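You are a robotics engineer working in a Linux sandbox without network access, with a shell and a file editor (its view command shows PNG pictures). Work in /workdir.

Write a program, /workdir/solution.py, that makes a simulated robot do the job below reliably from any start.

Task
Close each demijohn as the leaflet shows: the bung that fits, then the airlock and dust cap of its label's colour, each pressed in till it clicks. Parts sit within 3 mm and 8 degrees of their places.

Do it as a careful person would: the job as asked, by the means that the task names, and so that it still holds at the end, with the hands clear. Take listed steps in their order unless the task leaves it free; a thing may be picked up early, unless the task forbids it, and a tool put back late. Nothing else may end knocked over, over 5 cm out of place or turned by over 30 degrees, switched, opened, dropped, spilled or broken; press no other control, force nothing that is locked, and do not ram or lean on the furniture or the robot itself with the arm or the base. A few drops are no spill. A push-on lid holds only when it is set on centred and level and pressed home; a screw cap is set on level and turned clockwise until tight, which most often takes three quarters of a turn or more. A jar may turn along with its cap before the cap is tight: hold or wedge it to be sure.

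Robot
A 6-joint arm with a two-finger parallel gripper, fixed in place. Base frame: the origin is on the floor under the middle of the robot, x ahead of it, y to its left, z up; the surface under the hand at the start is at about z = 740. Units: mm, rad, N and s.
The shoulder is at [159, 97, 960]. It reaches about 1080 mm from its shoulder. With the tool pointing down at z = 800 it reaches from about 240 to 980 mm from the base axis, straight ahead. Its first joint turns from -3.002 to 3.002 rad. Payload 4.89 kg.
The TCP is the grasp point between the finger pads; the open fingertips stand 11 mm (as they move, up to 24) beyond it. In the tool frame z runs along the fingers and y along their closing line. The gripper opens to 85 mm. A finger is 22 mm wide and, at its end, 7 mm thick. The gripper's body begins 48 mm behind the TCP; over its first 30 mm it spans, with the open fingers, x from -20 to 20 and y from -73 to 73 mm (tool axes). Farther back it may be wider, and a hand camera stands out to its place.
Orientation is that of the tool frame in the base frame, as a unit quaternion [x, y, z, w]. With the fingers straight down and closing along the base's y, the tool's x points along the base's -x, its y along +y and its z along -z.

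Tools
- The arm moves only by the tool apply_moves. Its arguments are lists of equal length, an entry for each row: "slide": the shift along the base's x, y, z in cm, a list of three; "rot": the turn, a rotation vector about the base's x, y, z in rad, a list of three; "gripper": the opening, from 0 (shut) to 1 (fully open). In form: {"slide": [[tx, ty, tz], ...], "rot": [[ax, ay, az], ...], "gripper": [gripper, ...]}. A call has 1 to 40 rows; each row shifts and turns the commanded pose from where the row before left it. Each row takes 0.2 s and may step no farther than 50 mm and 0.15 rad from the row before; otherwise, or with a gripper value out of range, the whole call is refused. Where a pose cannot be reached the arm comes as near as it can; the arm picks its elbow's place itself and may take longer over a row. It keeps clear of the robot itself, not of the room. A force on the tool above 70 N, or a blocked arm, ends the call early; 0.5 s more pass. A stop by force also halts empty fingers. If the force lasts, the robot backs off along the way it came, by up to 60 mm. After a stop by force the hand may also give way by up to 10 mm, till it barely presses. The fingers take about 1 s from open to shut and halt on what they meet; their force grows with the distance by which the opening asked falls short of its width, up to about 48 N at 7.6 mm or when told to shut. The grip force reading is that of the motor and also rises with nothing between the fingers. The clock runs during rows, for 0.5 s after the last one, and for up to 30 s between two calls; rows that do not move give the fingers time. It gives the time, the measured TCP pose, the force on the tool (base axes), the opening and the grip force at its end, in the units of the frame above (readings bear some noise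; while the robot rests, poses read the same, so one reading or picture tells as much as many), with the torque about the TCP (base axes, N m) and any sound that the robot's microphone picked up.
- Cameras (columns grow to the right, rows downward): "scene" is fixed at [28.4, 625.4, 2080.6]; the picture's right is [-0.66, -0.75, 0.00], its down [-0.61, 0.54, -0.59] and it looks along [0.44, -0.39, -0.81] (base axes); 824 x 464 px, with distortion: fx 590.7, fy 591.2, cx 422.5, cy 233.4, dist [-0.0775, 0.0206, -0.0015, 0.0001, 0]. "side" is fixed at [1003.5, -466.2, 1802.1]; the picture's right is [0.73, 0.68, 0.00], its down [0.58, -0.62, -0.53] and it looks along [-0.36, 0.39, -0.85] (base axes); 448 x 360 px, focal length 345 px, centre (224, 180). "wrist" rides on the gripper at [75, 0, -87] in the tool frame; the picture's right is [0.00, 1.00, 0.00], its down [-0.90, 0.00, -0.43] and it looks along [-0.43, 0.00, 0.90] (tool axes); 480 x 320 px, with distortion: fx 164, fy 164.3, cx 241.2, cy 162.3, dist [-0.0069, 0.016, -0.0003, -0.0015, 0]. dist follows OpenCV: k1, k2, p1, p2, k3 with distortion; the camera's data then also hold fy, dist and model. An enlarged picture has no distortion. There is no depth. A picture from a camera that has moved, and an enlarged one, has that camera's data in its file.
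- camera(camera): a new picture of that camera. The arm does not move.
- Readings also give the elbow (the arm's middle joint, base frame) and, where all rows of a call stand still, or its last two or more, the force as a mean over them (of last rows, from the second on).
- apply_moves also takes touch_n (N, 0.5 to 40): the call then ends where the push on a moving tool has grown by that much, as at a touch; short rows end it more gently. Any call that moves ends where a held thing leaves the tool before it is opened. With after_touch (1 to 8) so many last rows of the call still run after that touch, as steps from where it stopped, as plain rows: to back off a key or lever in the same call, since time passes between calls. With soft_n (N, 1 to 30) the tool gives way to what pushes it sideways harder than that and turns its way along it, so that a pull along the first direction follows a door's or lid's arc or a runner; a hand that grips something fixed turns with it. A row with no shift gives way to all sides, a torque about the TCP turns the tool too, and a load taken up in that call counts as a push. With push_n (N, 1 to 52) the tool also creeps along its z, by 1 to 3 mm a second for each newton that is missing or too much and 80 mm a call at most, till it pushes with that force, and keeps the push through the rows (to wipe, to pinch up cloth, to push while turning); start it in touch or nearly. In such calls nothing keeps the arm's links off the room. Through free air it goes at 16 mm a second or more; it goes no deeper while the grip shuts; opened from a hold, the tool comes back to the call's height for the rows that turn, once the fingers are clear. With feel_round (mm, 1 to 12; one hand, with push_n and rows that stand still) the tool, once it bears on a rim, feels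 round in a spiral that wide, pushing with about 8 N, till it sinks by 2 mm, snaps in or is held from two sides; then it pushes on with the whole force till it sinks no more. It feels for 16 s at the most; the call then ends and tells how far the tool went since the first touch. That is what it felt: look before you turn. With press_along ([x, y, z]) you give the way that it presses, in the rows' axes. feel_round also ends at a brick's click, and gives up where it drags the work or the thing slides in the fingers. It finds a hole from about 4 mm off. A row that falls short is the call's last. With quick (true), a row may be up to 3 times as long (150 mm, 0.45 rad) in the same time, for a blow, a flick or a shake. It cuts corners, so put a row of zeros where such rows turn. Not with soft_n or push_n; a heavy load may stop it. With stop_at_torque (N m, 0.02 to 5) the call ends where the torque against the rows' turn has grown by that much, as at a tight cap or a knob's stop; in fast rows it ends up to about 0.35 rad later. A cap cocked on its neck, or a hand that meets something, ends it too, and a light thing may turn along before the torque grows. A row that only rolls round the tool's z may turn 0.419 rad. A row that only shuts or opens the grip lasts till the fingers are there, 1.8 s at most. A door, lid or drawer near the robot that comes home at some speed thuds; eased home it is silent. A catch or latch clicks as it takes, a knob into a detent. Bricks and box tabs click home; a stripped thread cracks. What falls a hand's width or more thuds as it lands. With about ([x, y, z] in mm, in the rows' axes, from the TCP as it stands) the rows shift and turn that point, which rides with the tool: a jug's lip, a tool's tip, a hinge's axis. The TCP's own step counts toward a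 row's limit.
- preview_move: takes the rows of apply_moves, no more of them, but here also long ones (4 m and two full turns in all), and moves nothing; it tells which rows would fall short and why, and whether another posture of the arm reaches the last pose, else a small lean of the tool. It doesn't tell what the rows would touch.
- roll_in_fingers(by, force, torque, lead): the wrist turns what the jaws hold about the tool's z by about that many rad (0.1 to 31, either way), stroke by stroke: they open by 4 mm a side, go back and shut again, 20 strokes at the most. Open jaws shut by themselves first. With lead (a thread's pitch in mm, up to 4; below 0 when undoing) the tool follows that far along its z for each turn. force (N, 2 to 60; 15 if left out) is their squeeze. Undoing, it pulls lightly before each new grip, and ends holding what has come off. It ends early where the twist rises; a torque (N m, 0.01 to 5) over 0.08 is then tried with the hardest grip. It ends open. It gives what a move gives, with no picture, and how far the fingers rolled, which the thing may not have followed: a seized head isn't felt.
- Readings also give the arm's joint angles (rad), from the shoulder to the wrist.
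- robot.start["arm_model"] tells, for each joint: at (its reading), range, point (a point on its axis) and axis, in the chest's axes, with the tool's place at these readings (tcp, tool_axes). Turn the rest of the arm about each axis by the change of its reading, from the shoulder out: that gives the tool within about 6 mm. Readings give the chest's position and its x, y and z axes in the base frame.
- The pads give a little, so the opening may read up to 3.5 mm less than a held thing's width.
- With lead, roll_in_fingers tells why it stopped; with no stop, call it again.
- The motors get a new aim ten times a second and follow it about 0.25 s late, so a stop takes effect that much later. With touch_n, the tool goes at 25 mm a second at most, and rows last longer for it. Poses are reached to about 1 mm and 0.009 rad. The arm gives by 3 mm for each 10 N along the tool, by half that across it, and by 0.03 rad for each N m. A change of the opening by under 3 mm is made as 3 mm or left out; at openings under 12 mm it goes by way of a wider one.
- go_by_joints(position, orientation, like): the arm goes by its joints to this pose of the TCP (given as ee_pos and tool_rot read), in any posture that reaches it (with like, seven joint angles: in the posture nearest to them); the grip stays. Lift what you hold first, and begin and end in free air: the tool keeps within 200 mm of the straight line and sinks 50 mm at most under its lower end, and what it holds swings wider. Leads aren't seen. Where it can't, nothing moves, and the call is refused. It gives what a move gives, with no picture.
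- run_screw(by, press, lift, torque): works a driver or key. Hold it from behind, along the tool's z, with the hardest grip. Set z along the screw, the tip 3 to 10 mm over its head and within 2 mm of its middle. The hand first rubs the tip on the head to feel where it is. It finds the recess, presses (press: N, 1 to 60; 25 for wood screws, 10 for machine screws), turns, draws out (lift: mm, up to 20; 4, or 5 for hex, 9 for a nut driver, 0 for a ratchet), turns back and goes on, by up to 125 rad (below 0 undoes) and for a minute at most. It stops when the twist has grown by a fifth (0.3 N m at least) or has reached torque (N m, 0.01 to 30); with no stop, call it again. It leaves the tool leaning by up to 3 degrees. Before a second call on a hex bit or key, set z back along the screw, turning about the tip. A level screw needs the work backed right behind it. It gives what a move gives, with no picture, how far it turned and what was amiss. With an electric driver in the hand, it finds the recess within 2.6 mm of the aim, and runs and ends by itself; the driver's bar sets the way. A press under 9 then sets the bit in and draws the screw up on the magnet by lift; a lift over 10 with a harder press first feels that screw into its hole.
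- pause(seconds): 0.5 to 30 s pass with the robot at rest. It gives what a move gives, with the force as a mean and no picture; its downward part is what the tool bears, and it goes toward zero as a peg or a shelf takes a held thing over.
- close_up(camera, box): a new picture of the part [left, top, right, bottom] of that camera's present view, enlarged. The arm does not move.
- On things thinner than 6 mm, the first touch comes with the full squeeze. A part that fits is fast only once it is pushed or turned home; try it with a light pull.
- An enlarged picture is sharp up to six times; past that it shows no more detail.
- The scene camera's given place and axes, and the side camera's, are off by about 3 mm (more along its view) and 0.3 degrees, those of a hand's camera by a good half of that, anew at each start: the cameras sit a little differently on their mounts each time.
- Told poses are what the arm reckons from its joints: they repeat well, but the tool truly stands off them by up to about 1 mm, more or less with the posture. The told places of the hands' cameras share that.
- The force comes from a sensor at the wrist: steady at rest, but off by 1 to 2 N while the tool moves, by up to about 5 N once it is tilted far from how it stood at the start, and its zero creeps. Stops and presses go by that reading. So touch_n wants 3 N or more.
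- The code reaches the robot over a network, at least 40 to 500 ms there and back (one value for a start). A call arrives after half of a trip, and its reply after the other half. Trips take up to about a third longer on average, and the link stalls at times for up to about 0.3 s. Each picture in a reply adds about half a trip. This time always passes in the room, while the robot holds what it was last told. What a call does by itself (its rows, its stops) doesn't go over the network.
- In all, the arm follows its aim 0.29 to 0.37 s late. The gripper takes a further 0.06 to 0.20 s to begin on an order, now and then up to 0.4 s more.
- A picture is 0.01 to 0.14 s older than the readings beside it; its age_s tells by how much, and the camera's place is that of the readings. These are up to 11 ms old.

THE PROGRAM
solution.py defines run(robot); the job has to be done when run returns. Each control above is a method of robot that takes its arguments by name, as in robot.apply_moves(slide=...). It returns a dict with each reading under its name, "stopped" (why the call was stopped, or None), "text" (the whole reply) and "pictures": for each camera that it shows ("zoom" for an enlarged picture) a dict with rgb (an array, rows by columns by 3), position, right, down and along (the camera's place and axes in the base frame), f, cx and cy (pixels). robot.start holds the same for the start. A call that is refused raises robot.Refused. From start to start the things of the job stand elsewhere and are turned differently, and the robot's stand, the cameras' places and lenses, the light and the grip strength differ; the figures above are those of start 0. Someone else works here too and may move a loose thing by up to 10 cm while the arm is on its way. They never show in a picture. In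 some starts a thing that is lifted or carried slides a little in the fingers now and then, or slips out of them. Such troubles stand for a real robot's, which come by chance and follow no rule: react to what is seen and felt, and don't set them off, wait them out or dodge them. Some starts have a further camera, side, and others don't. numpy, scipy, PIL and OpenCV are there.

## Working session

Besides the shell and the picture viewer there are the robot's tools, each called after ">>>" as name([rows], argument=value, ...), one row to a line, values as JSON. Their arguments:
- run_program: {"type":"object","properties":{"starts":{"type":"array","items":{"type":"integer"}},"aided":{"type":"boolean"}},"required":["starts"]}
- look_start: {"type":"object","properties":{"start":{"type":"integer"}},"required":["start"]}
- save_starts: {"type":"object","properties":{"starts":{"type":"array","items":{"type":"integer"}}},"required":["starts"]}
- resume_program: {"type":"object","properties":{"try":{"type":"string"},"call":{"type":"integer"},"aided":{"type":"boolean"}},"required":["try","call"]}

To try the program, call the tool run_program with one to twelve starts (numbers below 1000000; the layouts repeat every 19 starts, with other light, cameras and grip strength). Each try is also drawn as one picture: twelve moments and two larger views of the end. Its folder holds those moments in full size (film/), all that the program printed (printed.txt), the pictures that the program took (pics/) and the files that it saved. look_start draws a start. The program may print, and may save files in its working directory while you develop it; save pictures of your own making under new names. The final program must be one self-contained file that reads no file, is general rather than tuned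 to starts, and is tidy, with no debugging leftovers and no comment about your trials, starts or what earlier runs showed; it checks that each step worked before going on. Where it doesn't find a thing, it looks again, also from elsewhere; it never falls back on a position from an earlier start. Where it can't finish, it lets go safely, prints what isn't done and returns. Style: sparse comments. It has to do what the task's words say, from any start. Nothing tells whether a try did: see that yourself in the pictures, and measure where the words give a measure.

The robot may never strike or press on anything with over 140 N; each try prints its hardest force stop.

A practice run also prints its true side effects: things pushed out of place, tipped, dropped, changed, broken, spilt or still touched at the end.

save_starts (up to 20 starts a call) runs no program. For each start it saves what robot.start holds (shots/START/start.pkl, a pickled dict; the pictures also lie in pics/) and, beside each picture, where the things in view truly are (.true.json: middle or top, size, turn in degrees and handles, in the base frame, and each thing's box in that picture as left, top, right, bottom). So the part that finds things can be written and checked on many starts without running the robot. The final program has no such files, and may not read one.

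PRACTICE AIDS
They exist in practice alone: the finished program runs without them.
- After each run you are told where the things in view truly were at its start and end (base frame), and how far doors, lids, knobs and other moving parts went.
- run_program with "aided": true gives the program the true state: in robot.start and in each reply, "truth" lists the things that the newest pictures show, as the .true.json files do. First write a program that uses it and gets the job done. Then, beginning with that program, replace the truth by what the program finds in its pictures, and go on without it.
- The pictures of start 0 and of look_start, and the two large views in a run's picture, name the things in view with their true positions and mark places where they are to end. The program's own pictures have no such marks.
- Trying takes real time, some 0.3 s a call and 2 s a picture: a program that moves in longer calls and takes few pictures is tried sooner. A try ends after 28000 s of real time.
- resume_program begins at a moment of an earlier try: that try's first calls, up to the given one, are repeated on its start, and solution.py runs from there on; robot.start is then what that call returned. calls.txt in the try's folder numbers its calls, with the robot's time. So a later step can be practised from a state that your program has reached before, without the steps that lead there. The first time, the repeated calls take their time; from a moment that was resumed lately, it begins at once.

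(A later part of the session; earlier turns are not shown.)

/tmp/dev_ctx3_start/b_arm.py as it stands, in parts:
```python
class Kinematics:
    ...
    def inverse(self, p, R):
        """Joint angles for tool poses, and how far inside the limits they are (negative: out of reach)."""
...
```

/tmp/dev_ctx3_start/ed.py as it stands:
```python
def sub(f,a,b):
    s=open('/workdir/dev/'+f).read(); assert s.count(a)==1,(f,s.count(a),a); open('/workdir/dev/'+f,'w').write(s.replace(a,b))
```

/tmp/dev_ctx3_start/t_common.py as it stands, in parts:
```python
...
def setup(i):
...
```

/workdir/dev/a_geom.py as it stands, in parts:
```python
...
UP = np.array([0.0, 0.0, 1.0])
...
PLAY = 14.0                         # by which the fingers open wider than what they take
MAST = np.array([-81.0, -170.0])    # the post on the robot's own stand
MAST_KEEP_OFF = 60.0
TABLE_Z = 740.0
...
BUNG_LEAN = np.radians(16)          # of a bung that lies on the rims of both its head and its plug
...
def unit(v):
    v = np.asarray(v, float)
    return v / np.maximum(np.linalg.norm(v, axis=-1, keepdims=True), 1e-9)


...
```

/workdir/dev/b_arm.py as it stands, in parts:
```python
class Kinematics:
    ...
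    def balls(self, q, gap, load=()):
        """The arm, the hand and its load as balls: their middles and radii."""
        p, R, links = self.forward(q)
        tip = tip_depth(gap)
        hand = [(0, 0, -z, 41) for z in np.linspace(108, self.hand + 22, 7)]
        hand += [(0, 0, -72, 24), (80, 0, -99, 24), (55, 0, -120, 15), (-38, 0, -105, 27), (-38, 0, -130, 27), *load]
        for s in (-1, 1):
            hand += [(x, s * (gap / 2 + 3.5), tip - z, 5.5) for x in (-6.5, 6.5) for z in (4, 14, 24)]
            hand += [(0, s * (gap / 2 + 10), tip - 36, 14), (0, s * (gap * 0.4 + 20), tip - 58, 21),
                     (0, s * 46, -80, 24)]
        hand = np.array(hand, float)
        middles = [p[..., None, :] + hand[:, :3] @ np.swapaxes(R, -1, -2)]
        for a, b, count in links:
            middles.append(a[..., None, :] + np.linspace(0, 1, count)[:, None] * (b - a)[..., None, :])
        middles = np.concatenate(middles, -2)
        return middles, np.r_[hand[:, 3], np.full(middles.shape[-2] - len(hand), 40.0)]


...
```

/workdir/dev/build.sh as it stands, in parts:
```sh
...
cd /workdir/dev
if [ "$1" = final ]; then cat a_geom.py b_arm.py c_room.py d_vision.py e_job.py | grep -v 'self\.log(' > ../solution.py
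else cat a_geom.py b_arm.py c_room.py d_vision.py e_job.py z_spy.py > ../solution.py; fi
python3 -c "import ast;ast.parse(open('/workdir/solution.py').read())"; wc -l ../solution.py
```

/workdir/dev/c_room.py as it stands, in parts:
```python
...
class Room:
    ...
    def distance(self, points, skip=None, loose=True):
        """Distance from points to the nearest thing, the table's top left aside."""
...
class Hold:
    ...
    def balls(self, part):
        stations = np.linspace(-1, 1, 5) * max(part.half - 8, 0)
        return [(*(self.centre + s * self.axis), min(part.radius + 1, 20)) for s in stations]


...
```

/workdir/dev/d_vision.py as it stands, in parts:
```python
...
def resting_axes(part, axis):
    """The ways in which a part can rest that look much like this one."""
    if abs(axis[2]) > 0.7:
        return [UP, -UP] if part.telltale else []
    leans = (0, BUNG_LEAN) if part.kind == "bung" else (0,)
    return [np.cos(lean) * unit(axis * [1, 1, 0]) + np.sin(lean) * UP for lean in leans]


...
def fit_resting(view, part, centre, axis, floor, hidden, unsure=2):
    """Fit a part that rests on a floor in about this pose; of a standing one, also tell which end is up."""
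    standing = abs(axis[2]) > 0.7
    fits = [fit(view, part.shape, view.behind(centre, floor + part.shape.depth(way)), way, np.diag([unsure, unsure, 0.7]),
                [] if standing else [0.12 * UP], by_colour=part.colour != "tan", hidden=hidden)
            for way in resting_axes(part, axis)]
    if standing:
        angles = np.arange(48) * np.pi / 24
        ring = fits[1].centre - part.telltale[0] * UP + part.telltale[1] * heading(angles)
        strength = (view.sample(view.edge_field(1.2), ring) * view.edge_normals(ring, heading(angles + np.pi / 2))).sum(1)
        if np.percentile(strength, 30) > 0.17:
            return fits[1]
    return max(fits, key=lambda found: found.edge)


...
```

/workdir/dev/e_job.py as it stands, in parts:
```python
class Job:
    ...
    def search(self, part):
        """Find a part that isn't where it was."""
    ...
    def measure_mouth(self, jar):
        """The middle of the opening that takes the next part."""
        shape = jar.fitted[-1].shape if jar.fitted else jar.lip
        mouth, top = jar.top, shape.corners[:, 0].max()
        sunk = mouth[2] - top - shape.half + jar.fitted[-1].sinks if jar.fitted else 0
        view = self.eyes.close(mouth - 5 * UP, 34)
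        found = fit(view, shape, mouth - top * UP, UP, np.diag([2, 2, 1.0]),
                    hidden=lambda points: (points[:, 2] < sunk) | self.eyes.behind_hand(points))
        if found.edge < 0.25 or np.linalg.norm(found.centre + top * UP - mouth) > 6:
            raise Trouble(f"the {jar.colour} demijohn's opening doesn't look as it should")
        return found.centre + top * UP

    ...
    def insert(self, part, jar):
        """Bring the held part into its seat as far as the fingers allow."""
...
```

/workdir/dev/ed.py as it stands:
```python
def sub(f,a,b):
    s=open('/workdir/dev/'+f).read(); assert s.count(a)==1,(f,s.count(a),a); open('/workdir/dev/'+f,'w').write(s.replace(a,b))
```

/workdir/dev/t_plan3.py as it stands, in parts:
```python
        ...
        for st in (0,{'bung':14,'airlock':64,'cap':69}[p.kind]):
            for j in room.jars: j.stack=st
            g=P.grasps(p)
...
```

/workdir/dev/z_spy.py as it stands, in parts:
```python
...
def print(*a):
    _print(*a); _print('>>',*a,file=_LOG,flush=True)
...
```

View /workdir/my/m.png

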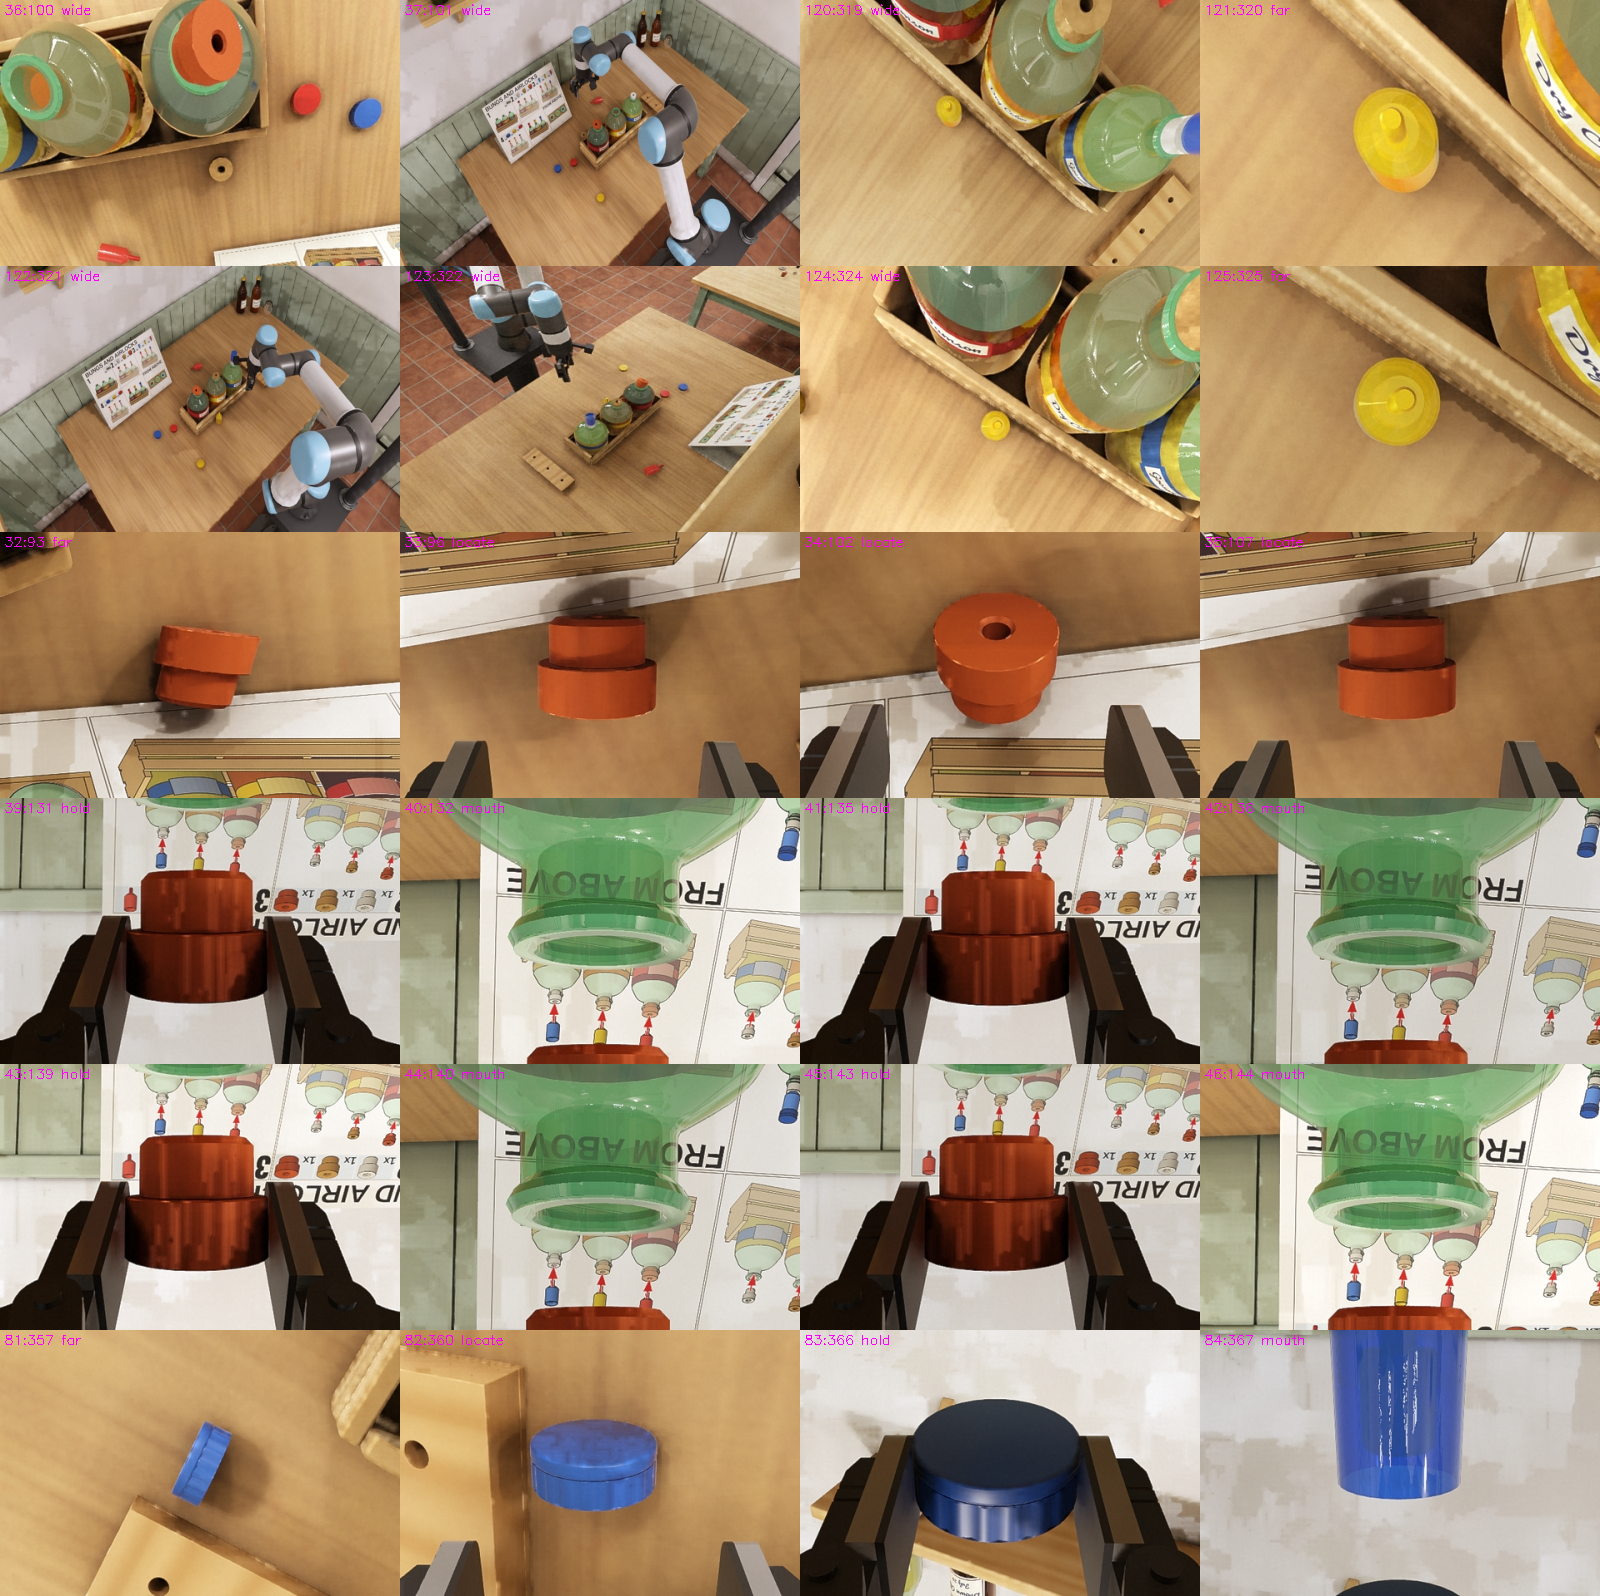

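```bash
cd /workdir; grep -E '^(97|98|103|104|109) ' runs/015_start8/texts.txt | cut -c1-700; grep -l 'was blocked' runs/*/log.txt; grep -c . runs/015_start8/calls.txt; cat > dev/t_k1.py <<'E'
from t_common import *
import re
s,K,room,parts,o,u,v=setup(8)
room.jars[2].fitted=[parts[2]]
for l in open('/workdir/runs/015_start8/texts.txt'):
    if 'was blocked' in l:
        p=np.array(eval(re.search(r'ee_pos: (\[.*?\])',l)[1])); R=Rotation.from_quat(eval(re.search(r'tool_rot: (\[.*?\])',l)[1])).as_matrix()
        q,_=K.inverse(p,R); m,r=K.balls(q,53); d=room.distance(m,loose=False)-r; k=np.argsort(d)[:5]
        print(q,len(r),[(int(i),m[i].round(),round(d[i],1)) for i in k])
        print('forearm',d[-35:].round(), m[-35],m[-14],m[-1])
E
cd dev; python3 t_k1.py
```

```text
97 apply_moves {} (3, array([  4.3,   1. , -13.1]), np.float64(53.5)) time: 274.1 | ee_pos: [423.7, 718.7, 813.4] | tool_rot: [0.978, 0.164, 0.13, -0.023] | force: [0.5, 0.7, 0.3] | mean force: [0.69, 0.69, 0.21] | ft_torque: [-0.11, 0.09, -0.03] | finger_gap: 53.2 | finger_force: 0.1 | joint angles: [0.983, 0.859, 0.0, 1.283, 2.356, 1.728, -2.508]
98 apply_moves {'touch_n': 6} (11, array([ 10.4,   3.8, -41.2]), np.float64(53.5)) time: 276.9 | ee_pos: [434.0, 725.4, 791.9] | tool_rot: [0.976, 0.164, 0.138, -0.031] | force: [-0.3, -0.3, 0.9] | ft_torque: [0.0, 0.0, -0.02] | finger_gap: 53.2 | finger_force: 0.1 | joint angles: [0.976, 0.909, 0.0, 1.262, 2.407, 1.726, -2.517] | the forearm leant on something, up to 80 N | hardest press of base, trunk or arm so far: 78 N | stops so far: 1 | stopped in row 10: the arm was blocked (forearm on something outside); the commanded pose is now the measured one
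103 apply_moves {} (3, array([  2.1,  -0.2, -13.5]), np.float64(53.5)) time: 293.0 | ee_pos: [423.4, 717.3, 813.0] | tool_rot: [-0.16, 0.978, 0.02, 0.13] | force: [0.3, 0.8, 0.3] | mean force: [0.48, 0.81, 0.33] | ft_torque: [-0.11, 0.07, -0.02] | finger_gap: 53.2 | finger_force: 0.1 | joint angles: [0.984, 0.859, 0.0, 1.285, 2.351, 1.733, 0.642] | hardest press of base, trunk or arm so far: 78 N | stops so far: 1
104 apply_moves {'touch_n': 6} (11, array([  9.9,   4.2, -41. ]), np.float64(53.5)) time: 296.6 | ee_pos: [432.1, 727.2, 802.9] | tool_rot: [-0.155, 0.978, 0.032, 0.137] | force: [0.5, 1.2, -0.1] | ft_torque: [-0.15, 0.08, -0.06] | finger_gap: 53.2 | finger_force: 0.0 | joint angles: [0.979, 0.892, 0.0, 1.26, 2.386, 1.726, 0.646] | the forearm leant on something, up to 76 N | hardest press of base, trunk or arm so far: 78 N | stops so far: 2 | stopped in row 10: the arm was blocked (forearm on something outside); the commanded pose is now the measured one
109 apply_moves {'touch_n': 6} (11, array([ 10.5,   3.4, -40.9]), np.float64(53.5)) time: 313.0 | ee_pos: [433.9, 726.5, 792.0] | tool_rot: [0.976, 0.163, 0.138, -0.032] | force: [0.4, -0.3, 0.2] | ft_torque: [0.02, 0.05, 0.0] | finger_gap: 53.2 | finger_force: 0.0 | joint angles: [0.976, 0.911, 0.0, 1.26, 2.407, 1.723, -2.515] | the forearm leant on something, up to 89 N | hardest press of base, trunk or arm so far: 79 N | stops so far: 3 | stopped in row 10: the arm was blocked (forearm on something outside); the commanded pose is now the measured one
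runs/015_start8/log.txt
547
[ 0.98  0.9   1.27  2.41  1.73 -2.52] 65 [(28, array([438., 683., 827.]), np.float64(18.1)), (15, array([434., 757., 779.]), np.float64(20.6)), (29, array([428., 673., 868.]), np.float64(23.3)), (52, array([ 440.,  536., 1001.]), np.float64(24.7)), (53, array([ 420.,  550., 1001.]), np.float64(24.7))]
forearm [260. 260. 260. 260. 260. 260. 260. 252. 234. 216. 198. 180. 162. 144. 127. 110.  93.  77.  62.  48.  35.  25.  25.  25.  28.  40.  56.  76.  97.
  97.  97. 101. 109. 119. 132.] [ 241.04  280.67 1222.95] [ 421.92  548.14 1000.7 ] [ 371.22  699.78 1024.29]
[0.98 0.89 1.26 2.39 1.73 0.65] 65 [(19, array([435., 684., 838.]), np.float64(20.2)), (21, array([433., 759., 790.]), np.float64(26.3)), (20, array([426., 675., 879.]), np.float64(33.2)), (22, array([430., 758., 799.]), np.float64(33.5)), (18, array([439., 691., 817.]), np.float64(33.5))]
forearm [260. 260. 260. 260. 260. 260. 260. 258. 240. 222. 205. 187. 169. 152. 135. 118. 102.  86.  72.  58.  46.  36.  36.  36.  40.  50.  66.  84. 105.
 104. 105. 109. 117. 127. 140.] [ 238.19  278.35 1227.34] [ 420.81  550.26 1012.  ] [ 369.65  701.77 1035.4 ]
[ 0.98  0.91  1.27  2.41  1.73 -2.51] 65 [(28, array([438., 684., 827.]), np.float64(19.1)), (15, array([434., 759., 779.]), np.float64(20.2)), (29, array([428., 674., 868.]), np.float64(23.9)), (52, array([ 440.,  537., 1001.]), np.float64(24.6)), (53, array([ 420.,  550., 1001.]), np.float64(24.6))]
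forearm [260. 260. 260. 260. 260. 260. 260. 252. 233. 215. 197. 179. 162. 144. 127. 110.  93.  77.  62.  48.  35.  25.  25.  25.  28.  40.  57.  76.  98.
  97.  98. 102. 109. 120. 132.] [ 241.08  281.08 1222.49] [ 421.97  548.88 1000.65] [ 371.17  700.47 1024.35]
```

```bash
cd /workdir; cat > /tmp/p6.py <<'E'
import sys; sys.path.insert(0,'/workdir/dev')
from ed import sub
J='e_job.py'; C='c_room.py'; V='d_vision.py'
sub('b_arm.py','len(hand), 40.0)]','len(hand), LINK_RADIUS)]')
sub('a_geom.py','MAST = np','LINK_RADIUS = 50.0                  # of the forearm and the wrist, with a margin\nMAST = np')
sub('a_geom.py','MAST_KEEP_OFF = 60.0','MAST_KEEP_OFF = 50.0')
sub(V,'''        return [UP, -UP] if part.telltale else []
    leans = (0, BUNG_LEAN) if part.kind == "bung" else (0,)
    return [np.cos(lean) * unit(axis * [1, 1, 0]) + np.sin(lean) * UP for lean in leans]
''','''        return [-UP] if part.kind == "airlock" else [UP, -UP]
    level = unit(axis * [1, 1, 0])
    others = {"bung": [np.cos(BUNG_LEAN) * level + np.sin(BUNG_LEAN) * UP], "airlock": [], "cap": [-level]}
    return [level] + others[part.kind]
''')
sub(V,'''    if standing:
        angles''','''    if standing and part.telltale:
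        angles''')
sub(J,'''np.diag([2, 2, 1.0]),
                    hidden=''','''np.diag([2, 2, 1.0]), by_colour=self.arm.R[2, 2] < -0.8,
                    hidden=''')
sub(J,'found.edge < 0.25 or','found.edge < 0.18 or')
sub('t_plan3.py',"for j in room.jars: j.stack=st","room.least_stack=st")
sub('z_spy.py','DROPS=1','DROPS=0')
E
python3 /tmp/p6.py; cd dev; python3 t_plan3.py 2>&1 | cut -c1-150
```

```text
0
    3.0s
1
    2.9s
2
    2.9s
    yellow dust cap uv=(121,115) r=782 [(1.4, 24.0, 0.26, 15.0), (1.9, 15.0, 0.39, 20.0)]
3
    3.0s
4
    2.9s
    blue airlock uv=(-59,-118) r=490 [(2.9, 7.0, 0.41, 45.0), (2.9, 7.0, 0.41, 45.0)]
5
    3.2s
    yellow airlock uv=(28,146) r=876 [(0.7, 22.0, 0.33, 10.0), None]
    blue dust cap uv=(177,126) r=831 [(0.9, 25.0, 0.51, 5.0), None]
6
    2.7s
    red airlock uv=(-205,137) r=895 [(1.7, 11.0, 0.3, 16.0), (2.2, 12.0, 0.38, 45.0)]
    yellow dust cap uv=(34,126) r=861 [(1.1, 19.0, 0.4, 5.0), None]
7
    3.1s
    blue dust cap uv=(236,77) r=846 [(1.0, 18.0, 0.67, 5.0), None]
8
    2.8s
9
    2.7s
    red dust cap uv=(235,51) r=730 [(1.1, 22.0, 0.78, 10.0), (2.3, 10.0, 0.54, 25.0)]
10
    2.7s
    blue airlock uv=(-222,165) r=974 [(3.6, 7.0, 0.04, 12.0), None]
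11
    2.8s
    blue dust cap uv=(249,69) r=813 [(0.9, 22.0, 0.83, 5.0), (3.0, 6.0, 0.67, 25.0)]
12
    2.8s
    blue dust cap uv=(261,148) r=825 [(0.3, 35.0, 0.8, 0.0), (1.9, 12.0, 0.36, 20.0)]
13
    2.6s
14
    2.9s
    red airlock uv=(-207,226) r=991 [(2.9, 6.0, 0.12, 16.0), None]
    red dust cap uv=(161,107) r=810 [(2.3, 12.0, 0.11, 15.0), None]
15
    2.0s
    yellow dust cap uv=(284,122) r=935 [(1.4, 17.0, 0.2, 10.0), None]
16
    2.8s
    yellow dust cap uv=(112,168) r=811 [(0.5, 25.0, 0.87, 0.0), (1.7, 14.0, 0.47, 20.0)]
17
    3.1s
    red airlock uv=(-105,136) r=873 [(1.2, 11.0, 0.24, 10.0), None]
    blue dust cap uv=(25,117) r=855 [(1.6, 14.0, 0.23, 10.0), None]
18
    2.7s
    blue airlock uv=(-95,168) r=871 [(0.6, 42.0, 0.43, 5.0), (1.8, 8.0, 0.17, 10.0)]
    blue dust cap uv=(288,62) r=876 [(0.6, 21.0, 0.48, 0.0), (2.0, 12.0, 0.89, 25.0)]
```

```bash
cd /workdir && cat dev/build.sh && dev/build.sh && wc -l dev/*.py solution.py && cat dev/z_spy.py && cat dev/lg.sh
```

```text
#!/bin/bash
cd /workdir/dev
if [ "$1" = final ]; then cat a_geom.py b_arm.py c_room.py d_vision.py e_job.py | grep -v 'self\.log(' > ../solution.py
else cat a_geom.py b_arm.py c_room.py d_vision.py e_job.py z_spy.py > ../solution.py; fi
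python3 -c "import ast;ast.parse(open('/workdir/solution.py').read())"; wc -l ../solution.py
1620 ../solution.py
   194 dev/a_geom.py
   152 dev/b_arm.py
   289 dev/c_room.py
   351 dev/d_vision.py
    19 dev/e1.py
    39 dev/e2.py
    62 dev/e3.py
   550 dev/e_job.py
     2 dev/ed.py
  1439 dev/last_solution.py
    10 dev/m1.py
    46 dev/m2.py
    13 dev/mont.py
   247 dev/old_e_job.py
    88 dev/old_z_aided.py
    17 dev/show.py
    12 dev/t3.py
    20 dev/t_b1.py
    10 dev/t_c1.py
    44 dev/t_c2.py
    16 dev/t_c3.py
     9 dev/t_col.py
    48 dev/t_common.py
     7 dev/t_d1.py
    14 dev/t_f1.py
    19 dev/t_g1.py
    16 dev/t_h1.py
    17 dev/t_i1.py
    10 dev/t_k1.py
    10 dev/t_n1.py
    24 dev/t_n2.py
    17 dev/t_over.py
    27 dev/t_over2.py
    35 dev/t_plan.py
    12 dev/t_plan2.py
    13 dev/t_plan3.py
    26 dev/t_r1.py
     9 dev/t_r2.py
    13 dev/t_r3.py
    18 dev/t_s1.py
    18 dev/t_s2.py
    14 dev/t_s3.py
    12 dev/t_v1.py
     7 dev/t_v2.py
    15 dev/t_v3.py
    28 dev/t_v4.py
     9 dev/t_v5.py
    55 dev/x_lib.py
    88 dev/z_aided.py
    84 dev/z_spy.py
  1620 solution.py
  5914 total


import pickle, traceback, time as _time
np.set_printoptions(precision=1, suppress=True, linewidth=170)
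_LOG=open('log.txt','w'); _CALLS=open('texts.txt','w'); _print=print
def print(*a):
    _print(*a); _print('>>',*a,file=_LOG,flush=True)
class Spy:
    def __init__(s,robot):
        s.robot=robot; s.start=robot.start; s.Refused=robot.Refused; s.meta=[]; s.tag=None; s.now={}; s.truth={t['name']:t for t in s.start.get('truth',[])}; s.n=0; s.last=s.start; s.job=None; s.drops={}; s.rng=np.random.default_rng(int(_time.time()))
    def log(s,*a): _print('[%d p%d t%s]'%(s.n,len(s.meta)-1,s.last.get('time')),*a,file=_LOG,flush=True)
    def __getattr__(s,name):
        def f(**kw):
            held=s.job.held
            if DROPS and held and name=='apply_moves' and len(kw['slide'])>12 and len(kw)==3 and s.drops.get(held.name,0)<DROPS:
                s.drops[held.name]=s.drops.get(held.name,0)+1; g=kw['gripper'][0]; k=int(s.rng.integers(4,len(kw['slide'])-4))
                kw=dict(slide=kw['slide'][:k+3],rot=kw['rot'][:k+3],gripper=[g]*k+[0.65]*3); r=s.robot.apply_moves(**kw)
                r=s.robot.apply_moves(slide=[[0,0,0]],rot=[[0,0,0]],gripper=[g]); r['stopped']='forced drop'; s.log('DROP',held.name,k)
            else: r=getattr(s.robot,name)(**kw)
            s.n+=1
            if 'ee_pos' in r: s.last=r
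            _print(s.n,name,{k:v for k,v in kw.items() if k not in('slide','rot','gripper')},(len(kw['slide']),np.sum(kw['slide'],0)*10,round(kw['gripper'][-1]*85,1)) if 'slide' in kw else '',' | '.join(l for l in r['text'].split('\n') if not l.startswith(('chest','elbow','joints allow','truth'))) if not r.get('pictures') else '',file=_CALLS,flush=True)
            if r.get('pictures'):
                s.now={t['name']:t for t in r.get('truth',[])}
                for n,t in s.now.items():
                    old=s.truth.get(n)
                    if old and t['centre'][2]<775 and old['centre'][2]<775 and np.linalg.norm(np.subtract(t['centre'],old['centre']))>5: s.log('TRUE MOVE',n,old['centre'],t['centre'],t['tilt'])
                s.truth.update(s.now)
                pic=list(r['pictures'].values())[0]
                s.meta.append(dict(call=s.n,tag=s.tag,truth=s.now,p=s.last['ee_pos'],quat=s.last['tool_rot'],gap=s.last['finger_gap'],err=s.job.eyes.error.copy(),table=s.job.room.table,pic={**pic,'rgb':cv2.imencode('.png',pic['rgb'])[1]}))
            if r.get('heard') or (r['stopped'] and 'as much as was asked' not in r['stopped']): s.log('HEARD',r.get('heard'),'STOP',r['stopped'],'gap',r.get('finger_gap'),'at',r.get('ee_pos'),'F',r.get('force'))
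            return r
        return f
def truth_pose(t):
    y,k=np.radians(t['yaw']),np.radians(t['tilt'])
    return np.array(t['centre']),np.array([np.sin(y)*np.sin(k),-np.cos(y)*np.sin(k),np.cos(k)])
_fit=fit
def fit(*a,**k):
    f=_fit(*a,**k); FITS.append(f); return f
FITS=[]
def fs(f): return 'e%.2f f%.2f s%.2f x%.2f'%(f.edge,f.fill,f.spill,f.echo)
_Job=Job
class Job(_Job):
    def __init__(self,robot):
        spy=Spy(robot); spy.job=self; super().__init__(spy); self.log=spy.log; JOBS.append(self)
    def err(self,part,c,a):
        t=self.robot.now.get(part.name)
        if not t: return ''
        tc,ta=truth_pose(t); return 'ERR %s %.1fdeg'%(c-tc,np.degrees(np.arccos(np.clip(ta@a,-1,1))) if t['tilt']>60 or t['tilt']<1 else abs(np.degrees(np.arccos(min(a[2],1)))-t['tilt']))
    def measure_necks(self,m,a):
        self.robot.tag=('neck',m,a); super().measure_necks(m,a); self.log('necks',[s[2] for s in self.sightings],[j.lip.radius.item() for j in self.room.jars])
    def calibrate(self,table=None):
        super().calibrate(table); self.log('calibrated',self.eyes.error,'table %.1f'%self.room.table,'crate',self.room.crate[0],'pitch',np.linalg.norm(np.diff([j.rim for j in self.room.jars],axis=0),axis=1))
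    def survey(self,v):
        self.robot.tag=('wide',); super().survey(v); self.log('survey',[j.colour for j in self.room.jars],'block',self.room.block,'leaflet',self.room.leaflet,'missing',[p.name for p in self.parts if p.centre is None])
    def spot(self,parts,wide):
        self.robot.tag=('far',); super().spot(parts,wide); self.robot.tag=('wide',)
    def is_bare(self,spot):
        self.robot.tag=('bare',spot); r=super().is_bare(spot); self.log('bare',spot,r); return r
    def accept(self,part,f,*a):
        r=super().accept(part,f,*a); self.log('accept' if r else 'reject',part.name,fs(f),f.centre,f.axis,self.err(part,f.centre,f.axis)); return r
    def search(self,part):
        self.robot.tag=('wide',); self.log('SEARCH',part.name,part.last_seen); super().search(part)
    def locate(self,part):
        self.robot.tag=('locate',part.name,part.centre,part.axis); return super().locate(part)
    def pick(self,part,jar=None):
        r=super().pick(part,jar); self.log('picked',part.name,'straight',r,'hold',self.hold.centre,self.hold.axis,'gap',self.arm.gap,self.arm.squeeze); return r
    def put_down(self):
        self.log('put down',self.held.name); super().put_down()
    def measure_hold(self):
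        h,part,arm=self.hold,self.held,self.arm; c,a=h.centre,h.axis; self.robot.tag=('hold',part.name,c,a); n=len(FITS)
        try: return super().measure_hold()
        finally: self.log('hold',part.name,[fs(f) for f in FITS[n:]],'moved',h.centre-c,'turned %.1f'%np.degrees(np.arccos(min(a@h.axis,1))),'gap',arm.gap,arm.squeeze,self.err(part,arm.p+arm.R@h.centre,arm.R@h.axis))
    def measure_mouth(self,jar):
        self.robot.tag=('mouth',jar.fitted[-1].name if jar.fitted else jar.lip.radius.item(),jar.rim+jar.stack*UP)
        try: m=super().measure_mouth(jar); self.log('mouth off',m-jar.rim-jar.stack*UP); return m+MISS*heading(RANDOM.uniform(0,6.3))
        finally: self.log('mouth',fs(FITS[-1]),self.err(jar.fitted[-1],FITS[-1].centre,UP) if jar.fitted else '')
JOBS=[]; MISS=0.0; DROPS=0
_run=run
def run(robot):
    try: _run(robot)
    except Exception: print(traceback.format_exc())
    finally:
        spy=JOBS[0].robot; pickle.dump(spy.meta,open('meta.pkl','wb')); print('calls',spy.n,'pics',len(spy.meta),'cpu %.0f'%_time.process_time())
#!/bin/bash
# condensed logs
for r in "$@"; do echo "== $r"; grep -E 'DROP|TRUE MOVE|>>|SEARCH|felt|fetching|put down|left the tool|reject.*e0\.[3-9]|ERR.* ([5-9]|[0-9][0-9]+)\.[0-9]deg' /workdir/runs/$r/log.txt | grep -vE 'reject.*e0\.[0-2]|airlock.*(179|180)\.[0-9]deg' | cut -c1-${W:-170}; done
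```

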